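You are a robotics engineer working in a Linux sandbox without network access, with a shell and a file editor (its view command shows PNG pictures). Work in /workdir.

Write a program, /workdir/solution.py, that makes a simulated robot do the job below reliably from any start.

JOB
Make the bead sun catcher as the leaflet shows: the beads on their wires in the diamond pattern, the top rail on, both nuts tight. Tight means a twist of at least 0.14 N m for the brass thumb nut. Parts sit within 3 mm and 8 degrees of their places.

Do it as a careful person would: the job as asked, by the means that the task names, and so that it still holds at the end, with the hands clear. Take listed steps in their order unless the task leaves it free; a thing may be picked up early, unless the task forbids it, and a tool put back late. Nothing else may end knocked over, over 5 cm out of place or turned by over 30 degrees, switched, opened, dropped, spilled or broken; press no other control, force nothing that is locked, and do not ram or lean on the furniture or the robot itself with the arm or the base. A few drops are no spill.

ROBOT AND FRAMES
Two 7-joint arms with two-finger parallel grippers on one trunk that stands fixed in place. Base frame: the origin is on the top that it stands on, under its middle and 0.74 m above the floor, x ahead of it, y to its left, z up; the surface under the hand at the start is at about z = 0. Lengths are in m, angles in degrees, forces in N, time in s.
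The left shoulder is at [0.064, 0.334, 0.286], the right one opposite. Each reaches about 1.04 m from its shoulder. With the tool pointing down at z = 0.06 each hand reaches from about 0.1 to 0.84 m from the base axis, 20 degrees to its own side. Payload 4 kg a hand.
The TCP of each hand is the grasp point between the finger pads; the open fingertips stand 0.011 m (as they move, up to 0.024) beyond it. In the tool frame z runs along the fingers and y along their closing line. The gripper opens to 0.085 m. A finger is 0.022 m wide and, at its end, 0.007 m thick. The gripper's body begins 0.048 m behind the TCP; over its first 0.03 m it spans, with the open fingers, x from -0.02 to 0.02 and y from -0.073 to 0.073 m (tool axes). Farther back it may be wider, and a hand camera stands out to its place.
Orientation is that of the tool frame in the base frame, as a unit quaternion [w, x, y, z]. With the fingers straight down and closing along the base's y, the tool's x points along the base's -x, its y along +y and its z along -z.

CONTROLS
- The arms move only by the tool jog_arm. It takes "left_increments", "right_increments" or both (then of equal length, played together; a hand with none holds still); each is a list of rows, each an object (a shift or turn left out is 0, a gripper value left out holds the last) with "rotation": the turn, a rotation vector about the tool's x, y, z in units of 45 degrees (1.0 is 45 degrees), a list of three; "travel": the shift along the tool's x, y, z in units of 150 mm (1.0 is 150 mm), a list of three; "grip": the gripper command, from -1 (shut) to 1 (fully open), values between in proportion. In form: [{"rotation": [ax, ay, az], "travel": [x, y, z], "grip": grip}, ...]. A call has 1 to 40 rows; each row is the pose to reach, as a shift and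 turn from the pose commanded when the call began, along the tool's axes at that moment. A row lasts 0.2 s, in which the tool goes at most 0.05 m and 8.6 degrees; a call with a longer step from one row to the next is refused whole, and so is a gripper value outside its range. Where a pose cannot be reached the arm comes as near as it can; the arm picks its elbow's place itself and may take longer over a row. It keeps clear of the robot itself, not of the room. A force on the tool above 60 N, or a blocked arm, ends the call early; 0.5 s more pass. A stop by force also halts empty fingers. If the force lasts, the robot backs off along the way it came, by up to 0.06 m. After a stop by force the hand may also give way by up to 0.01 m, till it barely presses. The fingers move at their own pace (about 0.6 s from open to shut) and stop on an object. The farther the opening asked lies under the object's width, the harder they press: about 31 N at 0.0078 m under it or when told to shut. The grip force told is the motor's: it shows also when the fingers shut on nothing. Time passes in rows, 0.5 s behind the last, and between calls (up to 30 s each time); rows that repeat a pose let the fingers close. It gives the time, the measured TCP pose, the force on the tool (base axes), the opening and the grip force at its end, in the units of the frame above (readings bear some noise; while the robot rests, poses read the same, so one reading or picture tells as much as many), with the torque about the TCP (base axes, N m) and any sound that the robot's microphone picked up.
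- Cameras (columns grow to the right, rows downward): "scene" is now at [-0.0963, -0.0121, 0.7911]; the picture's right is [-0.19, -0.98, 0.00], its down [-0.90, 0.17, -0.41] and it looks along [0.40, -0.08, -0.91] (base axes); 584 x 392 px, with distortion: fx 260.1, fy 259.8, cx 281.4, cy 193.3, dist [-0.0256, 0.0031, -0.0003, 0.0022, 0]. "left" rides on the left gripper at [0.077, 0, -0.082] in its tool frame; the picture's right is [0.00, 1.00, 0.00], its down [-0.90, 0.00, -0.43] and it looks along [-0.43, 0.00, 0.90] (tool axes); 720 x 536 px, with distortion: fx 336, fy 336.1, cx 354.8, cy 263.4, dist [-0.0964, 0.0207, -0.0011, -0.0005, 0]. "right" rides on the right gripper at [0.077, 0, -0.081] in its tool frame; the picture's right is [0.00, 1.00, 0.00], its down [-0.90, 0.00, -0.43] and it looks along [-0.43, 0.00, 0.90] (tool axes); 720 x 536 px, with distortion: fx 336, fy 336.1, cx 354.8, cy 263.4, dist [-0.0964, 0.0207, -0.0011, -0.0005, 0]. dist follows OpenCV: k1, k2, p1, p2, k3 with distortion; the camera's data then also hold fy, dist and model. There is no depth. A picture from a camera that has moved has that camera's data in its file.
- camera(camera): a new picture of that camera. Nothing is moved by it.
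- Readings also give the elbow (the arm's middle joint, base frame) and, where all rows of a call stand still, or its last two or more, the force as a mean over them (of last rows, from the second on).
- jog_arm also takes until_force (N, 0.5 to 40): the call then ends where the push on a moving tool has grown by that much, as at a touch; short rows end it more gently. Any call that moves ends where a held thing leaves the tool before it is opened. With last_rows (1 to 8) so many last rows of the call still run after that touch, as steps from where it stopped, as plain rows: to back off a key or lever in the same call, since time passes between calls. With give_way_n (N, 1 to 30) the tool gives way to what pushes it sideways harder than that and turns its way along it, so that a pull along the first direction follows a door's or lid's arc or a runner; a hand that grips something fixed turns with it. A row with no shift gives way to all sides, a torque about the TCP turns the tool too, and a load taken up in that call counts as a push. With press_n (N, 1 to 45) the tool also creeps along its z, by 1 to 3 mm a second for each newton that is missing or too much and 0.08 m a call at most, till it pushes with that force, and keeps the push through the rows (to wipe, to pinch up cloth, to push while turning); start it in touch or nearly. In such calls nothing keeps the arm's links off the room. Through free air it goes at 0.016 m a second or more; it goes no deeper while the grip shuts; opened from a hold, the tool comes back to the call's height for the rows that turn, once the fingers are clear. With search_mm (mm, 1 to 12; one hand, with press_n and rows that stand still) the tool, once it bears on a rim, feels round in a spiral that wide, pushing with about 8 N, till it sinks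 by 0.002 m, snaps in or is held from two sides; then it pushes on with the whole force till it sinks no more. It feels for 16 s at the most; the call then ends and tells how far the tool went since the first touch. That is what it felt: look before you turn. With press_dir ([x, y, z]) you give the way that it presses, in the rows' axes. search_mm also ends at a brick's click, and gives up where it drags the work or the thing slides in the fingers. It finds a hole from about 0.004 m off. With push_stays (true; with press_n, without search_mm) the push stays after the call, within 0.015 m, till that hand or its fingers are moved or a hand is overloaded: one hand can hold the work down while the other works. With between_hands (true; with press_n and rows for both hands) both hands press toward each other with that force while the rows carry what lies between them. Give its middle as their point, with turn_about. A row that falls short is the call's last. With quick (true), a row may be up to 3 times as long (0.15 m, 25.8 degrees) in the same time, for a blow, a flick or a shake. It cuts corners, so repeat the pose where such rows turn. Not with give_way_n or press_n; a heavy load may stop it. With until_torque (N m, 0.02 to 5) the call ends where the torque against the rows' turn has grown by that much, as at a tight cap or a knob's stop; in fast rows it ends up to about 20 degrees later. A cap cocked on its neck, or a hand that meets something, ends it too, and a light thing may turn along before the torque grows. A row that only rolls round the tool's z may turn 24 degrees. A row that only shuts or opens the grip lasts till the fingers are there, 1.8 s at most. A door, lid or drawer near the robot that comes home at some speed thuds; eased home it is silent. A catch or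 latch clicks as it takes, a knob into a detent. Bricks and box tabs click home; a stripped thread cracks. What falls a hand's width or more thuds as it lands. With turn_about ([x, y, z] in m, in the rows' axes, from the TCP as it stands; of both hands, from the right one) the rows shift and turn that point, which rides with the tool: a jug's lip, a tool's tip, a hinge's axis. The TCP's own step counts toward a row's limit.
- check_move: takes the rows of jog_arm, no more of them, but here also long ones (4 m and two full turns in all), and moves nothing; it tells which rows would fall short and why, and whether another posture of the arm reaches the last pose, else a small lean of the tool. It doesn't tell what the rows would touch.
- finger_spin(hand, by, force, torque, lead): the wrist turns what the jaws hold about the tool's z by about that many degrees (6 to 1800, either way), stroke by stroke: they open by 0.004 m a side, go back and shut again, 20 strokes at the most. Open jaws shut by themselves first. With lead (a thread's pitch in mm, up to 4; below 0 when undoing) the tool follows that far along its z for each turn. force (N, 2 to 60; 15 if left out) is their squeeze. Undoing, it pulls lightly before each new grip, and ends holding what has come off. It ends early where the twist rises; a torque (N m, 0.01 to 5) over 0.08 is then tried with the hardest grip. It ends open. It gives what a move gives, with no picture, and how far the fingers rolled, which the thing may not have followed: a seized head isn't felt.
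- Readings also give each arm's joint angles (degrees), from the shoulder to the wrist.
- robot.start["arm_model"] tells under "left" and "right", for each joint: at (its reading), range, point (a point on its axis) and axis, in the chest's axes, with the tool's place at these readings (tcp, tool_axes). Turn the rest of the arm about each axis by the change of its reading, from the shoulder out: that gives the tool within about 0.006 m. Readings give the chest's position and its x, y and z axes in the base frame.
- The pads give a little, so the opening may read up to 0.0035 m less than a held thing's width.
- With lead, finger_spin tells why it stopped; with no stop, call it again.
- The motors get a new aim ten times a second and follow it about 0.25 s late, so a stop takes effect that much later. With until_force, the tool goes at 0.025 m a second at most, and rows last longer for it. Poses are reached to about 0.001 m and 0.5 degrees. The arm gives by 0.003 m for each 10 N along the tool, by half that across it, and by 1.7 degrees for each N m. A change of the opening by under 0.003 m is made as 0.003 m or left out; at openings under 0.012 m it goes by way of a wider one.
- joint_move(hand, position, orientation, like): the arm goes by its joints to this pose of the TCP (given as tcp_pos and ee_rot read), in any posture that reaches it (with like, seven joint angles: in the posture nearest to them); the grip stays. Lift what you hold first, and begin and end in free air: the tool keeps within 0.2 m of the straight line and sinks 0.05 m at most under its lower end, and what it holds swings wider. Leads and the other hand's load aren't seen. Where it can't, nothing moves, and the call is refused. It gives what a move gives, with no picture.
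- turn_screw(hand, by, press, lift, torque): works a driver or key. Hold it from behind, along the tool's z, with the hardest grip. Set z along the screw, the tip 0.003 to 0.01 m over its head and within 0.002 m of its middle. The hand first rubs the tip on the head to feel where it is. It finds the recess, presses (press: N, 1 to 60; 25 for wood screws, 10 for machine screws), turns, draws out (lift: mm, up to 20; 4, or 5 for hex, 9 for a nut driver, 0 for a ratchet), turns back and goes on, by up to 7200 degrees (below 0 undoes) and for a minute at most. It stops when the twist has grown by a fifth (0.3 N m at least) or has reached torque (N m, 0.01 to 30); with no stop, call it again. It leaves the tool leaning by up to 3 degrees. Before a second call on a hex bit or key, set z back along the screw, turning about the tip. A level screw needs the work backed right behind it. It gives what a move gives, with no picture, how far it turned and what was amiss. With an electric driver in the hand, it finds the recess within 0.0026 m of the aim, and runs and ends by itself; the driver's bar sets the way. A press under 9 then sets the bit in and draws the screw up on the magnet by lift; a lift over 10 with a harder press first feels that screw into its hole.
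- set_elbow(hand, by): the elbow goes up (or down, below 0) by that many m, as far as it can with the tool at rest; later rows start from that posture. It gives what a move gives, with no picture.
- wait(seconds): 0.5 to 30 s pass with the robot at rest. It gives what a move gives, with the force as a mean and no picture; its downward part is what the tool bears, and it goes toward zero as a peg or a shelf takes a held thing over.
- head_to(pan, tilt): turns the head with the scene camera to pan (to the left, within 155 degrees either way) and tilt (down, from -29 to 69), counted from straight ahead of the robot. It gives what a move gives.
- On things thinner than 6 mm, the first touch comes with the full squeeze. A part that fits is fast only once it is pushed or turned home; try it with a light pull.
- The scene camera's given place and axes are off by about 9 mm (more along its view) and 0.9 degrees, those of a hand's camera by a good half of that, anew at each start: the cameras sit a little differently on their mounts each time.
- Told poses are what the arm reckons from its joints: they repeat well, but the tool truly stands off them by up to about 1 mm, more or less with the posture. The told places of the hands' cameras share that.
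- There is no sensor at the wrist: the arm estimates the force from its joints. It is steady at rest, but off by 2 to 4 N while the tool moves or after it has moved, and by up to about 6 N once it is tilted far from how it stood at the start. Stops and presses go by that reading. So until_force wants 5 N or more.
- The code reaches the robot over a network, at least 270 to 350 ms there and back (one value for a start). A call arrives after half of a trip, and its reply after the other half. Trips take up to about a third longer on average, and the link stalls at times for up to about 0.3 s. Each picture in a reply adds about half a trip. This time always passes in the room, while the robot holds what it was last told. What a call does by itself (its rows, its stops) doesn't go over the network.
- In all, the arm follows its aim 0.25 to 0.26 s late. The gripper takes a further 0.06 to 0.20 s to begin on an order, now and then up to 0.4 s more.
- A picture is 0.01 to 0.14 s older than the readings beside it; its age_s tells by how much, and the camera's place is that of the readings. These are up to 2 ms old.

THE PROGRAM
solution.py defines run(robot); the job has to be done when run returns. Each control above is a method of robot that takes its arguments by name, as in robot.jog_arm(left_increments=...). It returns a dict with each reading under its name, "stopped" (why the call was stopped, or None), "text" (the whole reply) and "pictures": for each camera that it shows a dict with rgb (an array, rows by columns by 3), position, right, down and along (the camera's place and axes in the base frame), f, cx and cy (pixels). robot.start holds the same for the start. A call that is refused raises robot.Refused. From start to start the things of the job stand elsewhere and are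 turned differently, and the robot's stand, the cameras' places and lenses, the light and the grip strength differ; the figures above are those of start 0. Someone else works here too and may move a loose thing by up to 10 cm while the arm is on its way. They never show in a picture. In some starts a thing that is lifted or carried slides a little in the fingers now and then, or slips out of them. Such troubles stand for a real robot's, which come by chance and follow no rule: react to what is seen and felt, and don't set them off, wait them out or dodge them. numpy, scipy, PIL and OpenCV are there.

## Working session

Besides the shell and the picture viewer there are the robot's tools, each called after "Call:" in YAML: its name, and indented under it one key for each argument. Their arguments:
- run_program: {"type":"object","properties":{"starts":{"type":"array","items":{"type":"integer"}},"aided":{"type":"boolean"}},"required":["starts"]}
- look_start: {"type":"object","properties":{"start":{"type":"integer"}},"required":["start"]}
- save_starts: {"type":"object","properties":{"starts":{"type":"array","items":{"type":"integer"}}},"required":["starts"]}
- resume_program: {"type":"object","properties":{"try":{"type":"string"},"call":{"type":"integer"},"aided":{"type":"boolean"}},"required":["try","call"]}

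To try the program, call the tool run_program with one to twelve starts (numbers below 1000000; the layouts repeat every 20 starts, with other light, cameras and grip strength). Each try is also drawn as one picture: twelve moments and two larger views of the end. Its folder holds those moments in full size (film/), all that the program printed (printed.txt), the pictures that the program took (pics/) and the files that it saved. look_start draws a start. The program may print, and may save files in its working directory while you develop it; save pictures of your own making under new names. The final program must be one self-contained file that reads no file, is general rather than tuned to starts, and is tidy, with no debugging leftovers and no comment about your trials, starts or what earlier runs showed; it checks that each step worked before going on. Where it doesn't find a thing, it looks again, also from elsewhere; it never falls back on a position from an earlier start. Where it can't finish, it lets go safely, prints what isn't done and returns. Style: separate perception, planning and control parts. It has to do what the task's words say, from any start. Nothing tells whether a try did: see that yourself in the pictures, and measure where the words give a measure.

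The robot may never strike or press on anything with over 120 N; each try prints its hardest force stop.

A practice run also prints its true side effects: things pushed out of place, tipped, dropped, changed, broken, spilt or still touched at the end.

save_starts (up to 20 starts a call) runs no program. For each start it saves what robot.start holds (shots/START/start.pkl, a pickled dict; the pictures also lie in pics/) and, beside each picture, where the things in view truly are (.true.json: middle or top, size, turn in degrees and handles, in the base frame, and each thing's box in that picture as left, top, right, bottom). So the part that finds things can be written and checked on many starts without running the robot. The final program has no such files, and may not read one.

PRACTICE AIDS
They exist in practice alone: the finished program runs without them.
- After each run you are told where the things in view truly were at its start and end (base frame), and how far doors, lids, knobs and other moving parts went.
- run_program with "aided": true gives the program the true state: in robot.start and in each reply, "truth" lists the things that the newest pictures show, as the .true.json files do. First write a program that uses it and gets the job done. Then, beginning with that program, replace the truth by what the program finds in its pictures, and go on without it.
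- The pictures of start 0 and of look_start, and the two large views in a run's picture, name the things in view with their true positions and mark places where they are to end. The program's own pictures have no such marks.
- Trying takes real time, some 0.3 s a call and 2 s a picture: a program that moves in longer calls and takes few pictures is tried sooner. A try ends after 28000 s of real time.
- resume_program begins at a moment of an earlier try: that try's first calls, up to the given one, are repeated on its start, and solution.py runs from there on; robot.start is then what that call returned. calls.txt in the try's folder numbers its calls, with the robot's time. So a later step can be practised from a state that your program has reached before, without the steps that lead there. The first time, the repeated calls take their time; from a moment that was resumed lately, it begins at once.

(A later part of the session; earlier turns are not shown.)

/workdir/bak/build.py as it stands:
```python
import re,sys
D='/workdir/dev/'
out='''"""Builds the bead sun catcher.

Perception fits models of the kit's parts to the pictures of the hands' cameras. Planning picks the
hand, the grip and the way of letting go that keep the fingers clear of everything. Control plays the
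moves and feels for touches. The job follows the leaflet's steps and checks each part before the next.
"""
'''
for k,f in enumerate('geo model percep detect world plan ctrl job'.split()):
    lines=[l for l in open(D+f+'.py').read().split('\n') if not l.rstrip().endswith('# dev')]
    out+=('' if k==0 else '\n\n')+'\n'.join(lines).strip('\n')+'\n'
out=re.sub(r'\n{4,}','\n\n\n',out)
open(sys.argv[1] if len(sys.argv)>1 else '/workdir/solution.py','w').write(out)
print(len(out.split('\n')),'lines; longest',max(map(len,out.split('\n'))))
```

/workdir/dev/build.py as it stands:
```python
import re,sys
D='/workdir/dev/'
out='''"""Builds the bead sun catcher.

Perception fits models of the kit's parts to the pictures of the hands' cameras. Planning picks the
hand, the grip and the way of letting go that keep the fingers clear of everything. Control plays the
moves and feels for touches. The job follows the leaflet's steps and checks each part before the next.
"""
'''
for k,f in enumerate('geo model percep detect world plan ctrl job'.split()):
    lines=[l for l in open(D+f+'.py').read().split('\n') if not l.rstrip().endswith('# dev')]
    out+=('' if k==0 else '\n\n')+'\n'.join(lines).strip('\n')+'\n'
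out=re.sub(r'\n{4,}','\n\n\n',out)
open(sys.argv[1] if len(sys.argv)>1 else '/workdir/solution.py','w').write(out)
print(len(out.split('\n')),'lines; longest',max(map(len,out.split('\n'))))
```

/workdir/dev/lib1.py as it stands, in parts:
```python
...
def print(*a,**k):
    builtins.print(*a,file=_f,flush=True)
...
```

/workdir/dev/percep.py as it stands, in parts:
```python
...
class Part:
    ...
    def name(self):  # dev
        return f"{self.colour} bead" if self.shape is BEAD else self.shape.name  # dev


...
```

```bash
cd /workdir; cat dev/geo.py dev/percep.py
```

```text
import functools
import itertools

import cv2
import numpy as np
from scipy.optimize import least_squares
from scipy.spatial import ConvexHull
from scipy.spatial.transform import Rotation
from devlog import note  # dev

# ======================================================================================
# Geometry
# ======================================================================================

UP = np.array([0.0, 0.0, 1.0])


def unit(v):
    return v / np.sqrt((v * v).sum(-1, keepdims=True))


def cross(a, b):
    return a[..., [1, 2, 0]] * b[..., [2, 0, 1]] - a[..., [2, 0, 1]] * b[..., [1, 2, 0]]


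def turn(vector, degrees=1.0):
    """Rotation matrix about a vector, by its length times the given degrees."""
    return cv2.Rodrigues(np.radians(degrees) * np.asarray(vector, float))[0]


def angle_between(a, b):
    return np.degrees(np.arccos(np.clip(unit(a) @ unit(b), -1, 1)))


def heading(v):
    return np.degrees(np.arctan2(v[1], v[0]))


def level(degrees):
    """Horizontal unit vector with the given heading."""
    return np.array([np.cos(np.radians(degrees)), np.sin(np.radians(degrees)), 0.0])


def wrap(degrees):
    return (degrees + 180) % 360 - 180


class Pose:
    """A rigid motion: the place p and the axes R (columns) of a frame."""

    def __init__(self, p=(0, 0, 0), R=None):
        self.p = np.array(p, float)
        self.R = np.eye(3) if R is None else R

    def __call__(self, points):
        return np.asarray(points) @ self.R.T + self.p

    def __matmul__(self, other):
        return Pose(self(other.p), self.R @ other.R)

    def inverse(self):
        return Pose(-self.R.T @ self.p, self.R.T)

    def shifted(self, shift):
        return Pose(self.p + shift, self.R)

    @property
    def axis(self):
        return self.R[:, 2]


def along(place, axis):
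    """Pose of a round thing whose z lies along the axis."""
    z = unit(np.asarray(axis, float))
    y = unit(np.cross(z, [1, 0, 0] if abs(z[2]) > 0.7 else -UP))
    return Pose(place, np.stack([np.cross(y, z), y, z], 1))


def ring(radius, z, count=24, x=0.0):
    a = np.arange(count) * 2 * np.pi / count
    return np.stack([x + radius * np.cos(a), radius * np.sin(a), np.full(count, z)], 1)


class Convex:
    """A convex body, kept as its corners and as its faces' planes."""

    def __init__(self, points):
        self.points = np.asarray(points, float)
        self.hull = ConvexHull(self.points)
        self.planes = np.unique(self.hull.equations.round(6), axis=0)
        self.middle = (self.points.min(0) + self.points.max(0)) / 2
        self.radius = np.linalg.norm(self.points - self.middle, axis=1).max()

    def coarse(self):
        return np.vstack([self.points, self.surface(0.03)])

    def distance(self, points):
        """How far the points lie outside the body, at the least."""
        return (points @ self.planes[:, :3].T + self.planes[:, 3]).max(1)

    def hides(self, eye, points, margin):
        """Which points lie behind the body, grown by the margin, as seen from the eye."""
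        rays = points - eye
        to_middle = self.middle - eye
        aside = np.linalg.norm(np.cross(unit(rays), to_middle), axis=1)
        near = aside < self.radius + margin
        if near.any():
            rate = rays[near] @ self.planes[:, :3].T
            gap = margin - (self.planes[:, :3] @ eye + self.planes[:, 3])
            when = gap / np.where(np.abs(rate) < 1e-12, 1e-12, rate)
            enter = np.where(rate < 0, when, 0).max(1)
            near[near] = enter < np.where(rate >= 0, when, 1).min(1).clip(max=1)
        return near

    def surface(self, spacing):
        """Points spread over the body's surface."""
        points = []
        for corners in self.points[self.hull.simplices]:
            n = int(np.linalg.norm(corners - np.roll(corners, 1, 0), axis=1).max() / spacing) + 1
            i, j = np.tril_indices(n + 1)
            points.append(np.stack([n - i, i - j, j], 1) @ corners / n)
        points = np.vstack(points)
        return points[np.unique(np.round(points / spacing), axis=0, return_index=True)[1]]


def box(xs, ys, zs):
    return Convex(list(itertools.product(xs, ys, zs)))


def lathe(profile, count=24, x=0.0):
    """A round body from (z, radius) pairs."""
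    return Convex(np.vstack([ring(radius, z, count, x) for z, radius in profile]))
from model import *  # dev

# ======================================================================================
# Perception: pictures
# ======================================================================================

WORK_AREA = ((0.03, 0.60), (-0.58, 0.60))
# hue range (degrees) and least chroma in the plane (log R/G, log G/B)
HUES = {"red": (-25, 24, 0.42), "orange": (42, 68, 0.8), "gold": (66, 100, 0.55), "green": (115, 175, 0.35),
        "blue": (205, 280, 0.33), "wood": (42, 80, 0.24), "brown": (10, 62, 0.26)}


def in_work_area(points):
    (x0, x1), (y0, y1) = WORK_AREA
    return (points[..., 0] > x0) & (points[..., 0] < x1) & (points[..., 1] > y0) & (points[..., 1] < y1)


def disc(radius):
    return cv2.getStructuringElement(cv2.MORPH_ELLIPSE, (2 * radius + 1, 2 * radius + 1))


def sample(image, uv, interpolation=cv2.INTER_LINEAR):
    uv = np.asarray(uv, np.float32)
    flat = uv.reshape(len(uv), -1, 2)
    values = cv2.remap(image, flat, None, interpolation, borderMode=cv2.BORDER_REPLICATE)
    return values.reshape(uv.shape[:-1] + image.shape[2:])


class Camera:
    """A hand's camera: its lens, its place on the hand and its colour cast."""

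    def __init__(self, picture):
        self.focal = np.array([picture["f"], picture.get("fy", picture["f"])], float)
        self.centre = np.array([picture["cx"], picture["cy"]], float)
        self.dist = np.array(picture.get("dist", np.zeros(5)), float)
        self.height, self.width = picture["rgb"].shape[:2]
        self.mount = CAMERA_MOUNT
        self.casts = []
        u, v = np.meshgrid(np.arange(0, self.width + 8, 8.0), np.arange(0, self.height + 8, 8.0))
        coarse = self.directions(np.stack([u, v], -1).reshape(-1, 2)).reshape(u.shape + (3,))
        pixels = np.stack(np.meshgrid(np.arange(self.width), np.arange(self.height)), -1)
        self.rays = sample(coarse.astype(np.float32), pixels / 8)

    def pixels(self, points):
        """Where points, given in the camera's frame, show."""
        k1, k2, p1, p2, k3 = self.dist
        xy = points[..., :2] / np.maximum(points[..., 2:], 1e-3)
        x, y = xy[..., 0], xy[..., 1]
        r2 = np.minimum(x * x + y * y, 4)
        radial = 1 + r2 * (k1 + r2 * (k2 + r2 * k3))
        bent = np.stack([x * radial + 2 * p1 * x * y + p2 * (r2 + 2 * x * x),
                         y * radial + p1 * (r2 + 2 * y * y) + 2 * p2 * x * y], -1)
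        return bent * self.focal + self.centre

    def directions(self, uv):
        rays = np.c_[(uv - self.centre) / self.focal, np.ones(len(uv))]
        for _ in range(12):
            rays[:, :2] += (uv - self.pixels(rays)) / self.focal
        return rays


class View:
    """One picture of a hand's camera, sorted into colours."""

    def __init__(self, camera, rgb, tool, opening):
        self.camera, self.tool = camera, tool
        self.fingers = finger_bodies(opening) + HAND_BODIES[:1]
        free = self.clear_of(()) > 0
        ground = free & in_work_area(self.ground(MAT_TOP))
        ground = ground if ground.sum() > 1000 else free
        image = cv2.GaussianBlur(rgb.astype(np.float32), (0, 0), 0.6)
        typical = np.median(image[ground][::7], axis=0)
        if len(camera.casts) < 4:
            camera.casts.append(np.median(np.log((image[ground][::7] + 4) / (image[ground][::7, 1:2] + 4)), axis=0))
        image /= (np.exp(np.median(camera.casts, axis=0)) * typical[1]).astype(np.float32)
        self.light = image.mean(2)
        r, g, b = cv2.split(2 * np.sqrt(image + 0.1))
        self.features = cv2.merge([(r + g + b) / 3, 1.3 * (r - g), 1.3 * (g - b)])
        r, g, b = cv2.split(np.log(cv2.GaussianBlur(image, (0, 0), 0.8) + 0.06))
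        self.tint = cv2.merge([r - g, g - b])
        self.masks = self._colour_masks()

    def clear_of(self, parts):
        """Mask of the pixels that show neither the fingers nor the parts."""
        mask = np.ones((self.camera.height, self.camera.width), np.uint8)
        for bodies, pose in [(self.fingers, self.tool)] + [(part.shape.bodies, part.pose) for part in parts]:
            for body in bodies:
                points = (self.pose.inverse() @ pose)(body.points if body.radius < 0.04 else body.coarse)
                uv = self.camera.pixels(points[points[:, 2] > 0.02])
                if len(uv):
                    cv2.fillConvexPoly(mask, cv2.convexHull(uv.clip(-3000, 3000).astype(np.int32)), 0)
        return cv2.erode(mask, disc(3))

    def _colour_masks(self):
        chroma, hue = cv2.cartToPolar(self.tint[..., 0], self.tint[..., 1], angleInDegrees=True)
        masks = {name: ((hue - low) % 360 < high - low) & (chroma > least) for name, (low, high, least) in HUES.items()}
        small = cv2.morphologyEx(cv2.blur(self.light, (4, 4))[::4, ::4], cv2.MORPH_CLOSE, disc(2))
        around = cv2.resize(cv2.morphologyEx(small, cv2.MORPH_OPEN, disc(11)), self.light.shape[::-1])
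        masks["wood"] &= (chroma < 0.95) & (self.light > 0.55)
        masks["brown"] &= (chroma < 0.95) & (self.light < 1.15) & (self.light > 0.1)
        masks["white"] = (chroma < 0.24) & (self.light > 1.22 * np.maximum(around, 0.7))
        masks["plain"] = chroma < 0.17
        return {name: mask.astype(np.uint8) for name, mask in masks.items()}

    @property
    def pose(self):
        return self.tool @ self.camera.mount

    def project(self, points):
        return self.camera.pixels(self.pose.inverse()(points))

    def inside(self, uv, border=2):
        return ((uv > border) & (uv < np.array([self.camera.width, self.camera.height]) - 1 - border)).all(-1)

    def ground(self, z, uv=None):
        """Where the pixels' rays (by default all of them) meet the level z."""
        pose = self.pose
        rays = (self.camera.rays if uv is None else self.camera.directions(uv)) @ pose.R.T.astype(np.float32)
        return rays * (np.float32(z - pose.p[2]) / np.minimum(rays[..., 2:], -1e-3)) + pose.p.astype(np.float32)

    def scale(self, points):
        """Pixels per metre at the points."""
        return self.camera.focal[0] / np.maximum(self.pose.inverse()(points)[..., 2], 0.02)

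    def sees(self, points, others=()):
        """Which points are in the picture and behind neither the fingers nor the other parts."""
        eye = self.pose.p
        seen = self.inside(self.project(points))
        for bodies, pose in [(self.fingers, self.tool)] + [(part.shape.bodies, part.pose) for part in others]:
            if seen.any():
                back = pose.inverse()
                for body in bodies:
                    seen &= ~body.hides(back(eye), back(points), 0.0008)
        return seen


# ======================================================================================
# Perception: fitting a shape to the edges in pictures
# ======================================================================================

class Part:
    """A thing of the kit, where it is believed to be."""

    def __init__(self, shape, colour, pose, score=0.0):
        self.shape, self.colour, self.pose, self.score = shape, colour, pose, score
        self.close_looks = 0

    def at(self, pose, score=0.0):
        return Part(self.shape, self.colour, pose, score)

    @property
    def tone(self):
        return "gold" if self.colour == "yellow" else self.colour

    @property  # dev
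    def name(self):  # dev
        return f"{self.colour} bead" if self.shape is BEAD else self.shape.name  # dev


def walk(points, uv, spacing):
    """Even steps along a closed line: the points, their pixels and the outward normals there."""
    ends, steps = np.roll(points, -1, 0), np.roll(uv, -1, 0) - uv
    lengths = np.linalg.norm(steps, axis=1) + 1e-9
    total = np.r_[0, np.cumsum(lengths)]
    count = int(np.clip(total[-1] / spacing, 8, 160))
    stations = (np.arange(count) + 0.5) * total[-1] / count
    k = np.searchsorted(total, stations) - 1
    share = ((stations - total[k]) / lengths[k])[:, None]
    winding = np.sign(np.sum(uv[:, 0] * steps[:, 1] - uv[:, 1] * steps[:, 0]))
    return points[k] + share * (ends[k] - points[k]), winding * steps[k, ::-1] * [1, -1] / lengths[k, None]


OUTLINE, BORDER, HOLE = range(3)


def contour(part, view, others):
    """The part's visible lines: points in the world, their normals in the picture, their kinds."""
    to_camera = view.pose.inverse() @ part.pose
    eye = to_camera.inverse().p
    if to_camera.p[2] < 0.02:
        return np.zeros((0, 3)), np.zeros((0, 2)), np.zeros(0, int)
    lines = []
    for body in part.shape.bodies:
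        seen = to_camera(body.points)
        flat = seen[:, :2] / np.maximum(seen[:, 2:], 0.01) * view.camera.focal
        hull = cv2.convexHull(flat.astype(np.float32), returnPoints=False)[:, 0]
        lines.append(walk(body.points[hull], flat[hull], 3) + (OUTLINE, body))
    for mark in part.shape.marks:
        if mark.normal @ unit(eye - mark.points.mean(0)) > (0.35 if mark.hole else 0.15):
            seen = to_camera(mark.points)
            flat = seen[:, :2] / np.maximum(seen[:, 2:], 0.01) * view.camera.focal
            lines.append(walk(mark.points, flat, 3 if mark.hole else 5) + (HOLE if mark.hole else BORDER, None))
    points, normals = (np.vstack([line[k] for line in lines]) for k in (0, 1))
    kinds = np.concatenate([np.full(len(line[0]), line[2]) for line in lines])
    keep = view.sees(part.pose(points), others)
    if len(part.shape.bodies) > 1:
        for body in part.shape.bodies:
            foreign = np.concatenate([np.full(len(line[0]), line[3] is not body) for line in lines])
            keep &= ~(foreign & body.hides(eye, points, -0.0006))
    return part.pose(points[keep]), normals[keep], kinds[keep]


def edge_evidence(part, view, others, reach):
    """Across each visible line: where edges lie, how likely each is the part's, and how the line follows the pose."""
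    points, normals, kinds = contour(part, view, others)
    if len(points) < 6:
        return None
    uv = view.project(points)
    offsets = np.arange(-reach - 2, reach + 2.1, 0.5)
    track = uv[:, None] + offsets[:, None] * normals[:, None]
    sideways = normals[:, None, ::-1] * [1, -1]
    profile = sum(sample(view.features, track + k * sideways) for k in (-1, 0, 1)) / 3
    slope = profile[:, 2:] - profile[:, :-2]
    strength = np.linalg.norm(slope, axis=2)
    before, here, after = strength[:, 2:-4], strength[:, 3:-3], strength[:, 4:-2]
    where = offsets[4:-4] + 0.25 * np.clip((after - before) / np.maximum(2 * here - before - after, 1e-6), -1, 1)
    likely = (here >= before) * (here > after) * here ** 2 / (here ** 2 + 0.07 ** 2)
    own = sample(view.masks[part.tone], track, cv2.INTER_NEAREST)
    likely[kinds == OUTLINE] *= (0.55 + 0.45 * own[:, :-8] - 0.25 * own[:, 8:] * own[:, :-8])[kinds == OUTLINE]
    likely[kinds == HOLE] *= slope[kinds == HOLE, 3:-3, 0] > 0
    pull = np.stack([((view.project(points + 1e-4 * e) - uv) * normals).sum(1) / 1e-4 for e in np.eye(3)], 1)
    return where, likely, np.c_[pull, np.cross(points - part.pose.p, pull)]


def pose_change(old, new, axes=np.eye(3)):
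    return np.r_[(new.p - old.p) @ axes, cv2.Rodrigues(new.R @ old.R.T)[0][:, 0] @ axes]


def stepped(pose, step):
    return Pose(pose.p + step[:3], turn(np.degrees(step[3:])) @ pose.R)


def snap_to_edges(evidence, prior, gone, reach):
    """The step that brings the lines onto their likeliest edges, and how well they then agree (0 to 1)."""
    where, likely, jacobian = (np.vstack(column) for column in zip(*evidence))
    step, rows = np.zeros(len(gone)), np.arange(len(where))
    for blur in np.geomspace(reach * 0.7, max(reach * 0.2, 0.6), 5):
        weights = likely * np.exp(-0.5 * ((where - (jacobian @ step)[:, None]) / blur) ** 2)
        best = weights.argmax(1)
        weight = weights[rows, best]
        weighted = jacobian.T * weight / (1 + blur) ** 2
        step = np.linalg.solve(weighted @ jacobian + prior, weighted @ where[rows, best] - prior @ gone)
    return step, weight.sum() / (len(weight) + 4)


def fit(part, views, shift, tilt, others=(), reach=4, axes=np.eye(3)):
    """Move the part onto its edges in the views. It may go by about shift (m) and tilt (degrees) along the axes."""
    frame = np.kron(np.eye(2), axes)
    prior = frame @ np.diag(1 / np.r_[shift, np.radians(tilt)] ** 2) @ frame.T
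    start = part.pose
    others = [other for other in others if other is not part]
    for wide in (reach, max(reach / 2, 2), 2):
        evidence = [edges for edges in (edge_evidence(part, view, others, wide) for view in views) if edges]
        if not evidence:
            return part.at(part.pose)
        step, score = snap_to_edges(evidence, prior, pose_change(start, part.pose), wide)
        part = part.at(stepped(part.pose, step), score)
    return part
```

```bash
cd /workdir; python dev/build.py; cat > dev/lint.py <<'F'
import ast,re,collections,builtins,symtable
src=open('/workdir/solution.py').read(); tree=ast.parse(src)
words=collections.Counter(n.id for n in ast.walk(tree) if isinstance(n,ast.Name) and isinstance(n.ctx,ast.Load))
attrs=collections.Counter(n.attr for n in ast.walk(tree) if isinstance(n,ast.Attribute) and isinstance(n.ctx,ast.Load))
top=[]
for n in tree.body:
    if isinstance(n,(ast.FunctionDef,ast.ClassDef)): top.append(n.name)
    elif isinstance(n,ast.Assign): top+=[m.id for t in n.targets for m in ast.walk(t) if isinstance(m,ast.Name)]
    elif isinstance(n,(ast.Import,ast.ImportFrom)): top+=[(a.asname or a.name).split('.')[0] for a in n.names]
print('dups',[k for k,v in collections.Counter(top).items() if v>1])
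print('unused top',[t for t in top if not words[t]])
print('unused methods',[f'{c.name}.{m.name}' for c in tree.body if isinstance(c,ast.ClassDef) for m in c.body if isinstance(m,ast.FunctionDef) and not m.name.startswith('__') and not attrs[m.name]])
print('unused attrs',sorted({n.attr for n in ast.walk(tree) if isinstance(n,ast.Attribute) and isinstance(n.ctx,ast.Store) and not attrs[n.attr]}))
def walk(t):
    for s in t.get_symbols():
        if s.is_global() and s.is_referenced() and s.get_name() not in top and not hasattr(builtins,s.get_name()): print('undefined',t.get_name(),s.get_name())
    for c in t.get_children(): walk(c)
walk(symtable.symtable(src,'s','exec'))
for f in ast.walk(tree):
    if isinstance(f,ast.FunctionDef):
        loads={n.id for n in ast.walk(f) if isinstance(n,ast.Name) and isinstance(n.ctx,ast.Load)}
        st={n.id for n in ast.walk(f) if isinstance(n,ast.Name) and isinstance(n.ctx,ast.Store)}|{a.arg for a in f.args.args}
        u=[x for x in st-loads if x not in('_','self')]
        if u: print('unused local',f.name,u)
        sh=[x for x in st if x in top]
        if sh: print('shadows',f.name,sh)
L=src.split('\n')
print('long',[(i+1,len(l)) for i,l in enumerate(L) if len(l)>125].__len__(), max(map(len,L)))
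print([ (i+1,l) for i,l in enumerate(L) if re.search(r'dev|note\(|debug|TODO|trial|open\(|truth',l)])
F
python dev/lint.py
```

```text
2175 lines; longest 135
dups []
unused top ['run']
unused methods ['Convex.distance']
unused attrs []
unused local fill_holes ['count']
long 9 135
[]
```

```bash
cd /workdir; grep -n "\.distance(" dev/*.py; for f in geo model percep detect world plan ctrl job; do awk -v f=$f 'length>120 && !/# dev$/ {print f":"NR": "$0}' dev/$f.py; done
```

```text
detect:202:     margin = lambda a, b: (np.abs(a) < length + 0.02) * (np.abs(b) < 0.012) * np.where((b < 0) & (np.abs(a) < length), 1, -1)
detect:220:     return abs(x) < BASE.points[:, 0].max() and abs(y) < BASE.points[:, 1].max() and np.hypot(x - np.r_[WIRES, POSTS], y).min() > 0.009
detect:243:     lying = [(level(yaw) + rise * UP, height) for yaw in range(0, 360, 40) for rise, height in ((0, 0.011), (0.55, 0.01))]
detect:386:                     consider(spacer_guesses(view, mat, np.argwhere(labels == label)[::3, ::-1].astype(float), known + found))
detect:406:     guesses = [guess for floor in floors_under(view, uv, mat, others) for guess in small_part_guesses(view, floor, colour, uv, others)]
detect:415:     guesses = [fit(rail.at(rail.pose.shifted(x * rail.pose.R[:, 0])), [view], (0.005, 0.005, 0.001), (2, 2, 2), others, reach=8)
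detect:444:         gone = [pose_change(mount, camera.mount, mount.R) for mount, camera in zip(mounts, cameras)] + [np.zeros(6)] * len(views)
detect:447:             sigmas.append(np.r_[0.02, 0.02, 0.0002, np.radians([0.1, 0.1, 1])] if flat else np.r_[[0.01] * 3, [0.05] * 3])
detect:460:         steps = snap_to_edges(evidence, np.diag(np.concatenate(sigmas) ** -2), np.concatenate(gone), wide)[0].reshape(-1, 6)
detect:471:     beside = np.abs(mat.pose.inverse()(np.dstack([GRID, np.zeros(GRID.shape[:2])]))[..., 0]) > MAT.points[:, 0].max() + 0.08
world:22:     rows = [[Slot(BEAD, colour, x, (row + 0.5) * BEAD_HEIGHT, WIRE_LENGTH, f"{colour} bead of row {row + 1}, wire {k + 1}")
world:87:         base = fit(self.base.at(levelled(pose)), views, (0.01, 0.01, 0.0005), (0.1, 0.1, 2), others + mounted(pose), reach=9)
world:148:         seen = best_first(fit(nut.at(nut.pose.shifted(rise * UP)), [view], (0.0004, 0.0004, 0.005), (1, 1, 0.1), reach=6)
world:157:         guesses = [fit(part.at(part.pose.shifted(rise * UP)), views, (0.001, 0.001, 0.005), (1, 1, 0.5), others, reach=5)
plan:59:             corners = [Pose([*p[:2], height], R) for p, R in zip((start.p, *stops, goal.p), (start.R, start.R, goal.R, goal.R))]
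plan:140:     return np.arctan2(R[..., 1, 2], R[..., 0, 2]), np.arccos(R[..., 2, 2].clip(-1, 1)), np.arctan2(R[..., 2, 1], -R[..., 2, 0])
plan:171:         return tuple(((points[:, k] - self.CORNER[k]) / self.CELL + 0.5).clip(0, self.SIZE[k] - 1).astype(int) for k in (0, 1))
plan:226:         for way, x, tilt, shallow in itertools.product((1, -1), [0] + places, (0, 12, -12, 24, -24), (0, 0.0015, 0.003)):
plan:246:                 yield extra + cost + (tilt / 60) ** 2, Pose(pose([0, 0, z]) - R @ [x, 0, fingertip(width) - depth], R), width
plan:283:     return 1.5 * (tilt_for(top) / 45) ** 2 if fit_for_pin(shape, held) else 5 if abs(top[1]) < 0.3 and top[2] < 0 else 10
plan:318:         for part in sorted(parts, key=lambda part: (-round(abs(part.pose.axis[2])), -round(part.pose.axis[2]) * (part.shape is NUT))):
plan:325:         if near and near.cost > 2 and move.part.close_looks < 3 and self.move_for(move.part, slot, self.hands, near.cost - 2):
plan:408:             ways += [(wrap(tilt_for(top) + quarter + off), 10 + abs(off) / 10) for off in slack for quarter in (90, -90)]
plan:421:                 roomy = terrain.headroom(release(held(shape.skin)), 0.012) > 0 and terrain.clear([release], points, 0.005)
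plan:435:             for margin, distance, yaw in itertools.product((0.02, 0.012, 0.007), (0.025, 0.04, 0.06), range(0, 360, 20)):
plan:450:                 path = [hover_over(press), hover_over(press, 0.03), press, press.shifted(shift / 2), press.shifted(shift)]
plan:473:         return tool.shifted(max(0, 0.012 - self.terrain().headroom(tool(hand_points(round(hand.opening, 3))), 0.012)) * UP)
ctrl:34:             rows = {f"{hand.name}_increments": hand.rows(path[done:done + count], opening) for hand, path in paths.items()}
job:35:         self.link.play({hand: glide(hand.pose, goal, count=count) + [goal] for hand, goal in goals.items()}, MAX_OPENING)
job:395:         return missing + [f"{slot.label} is not tight" for slot in filled if slot.shape is NUT and slot not in self.tight]
```

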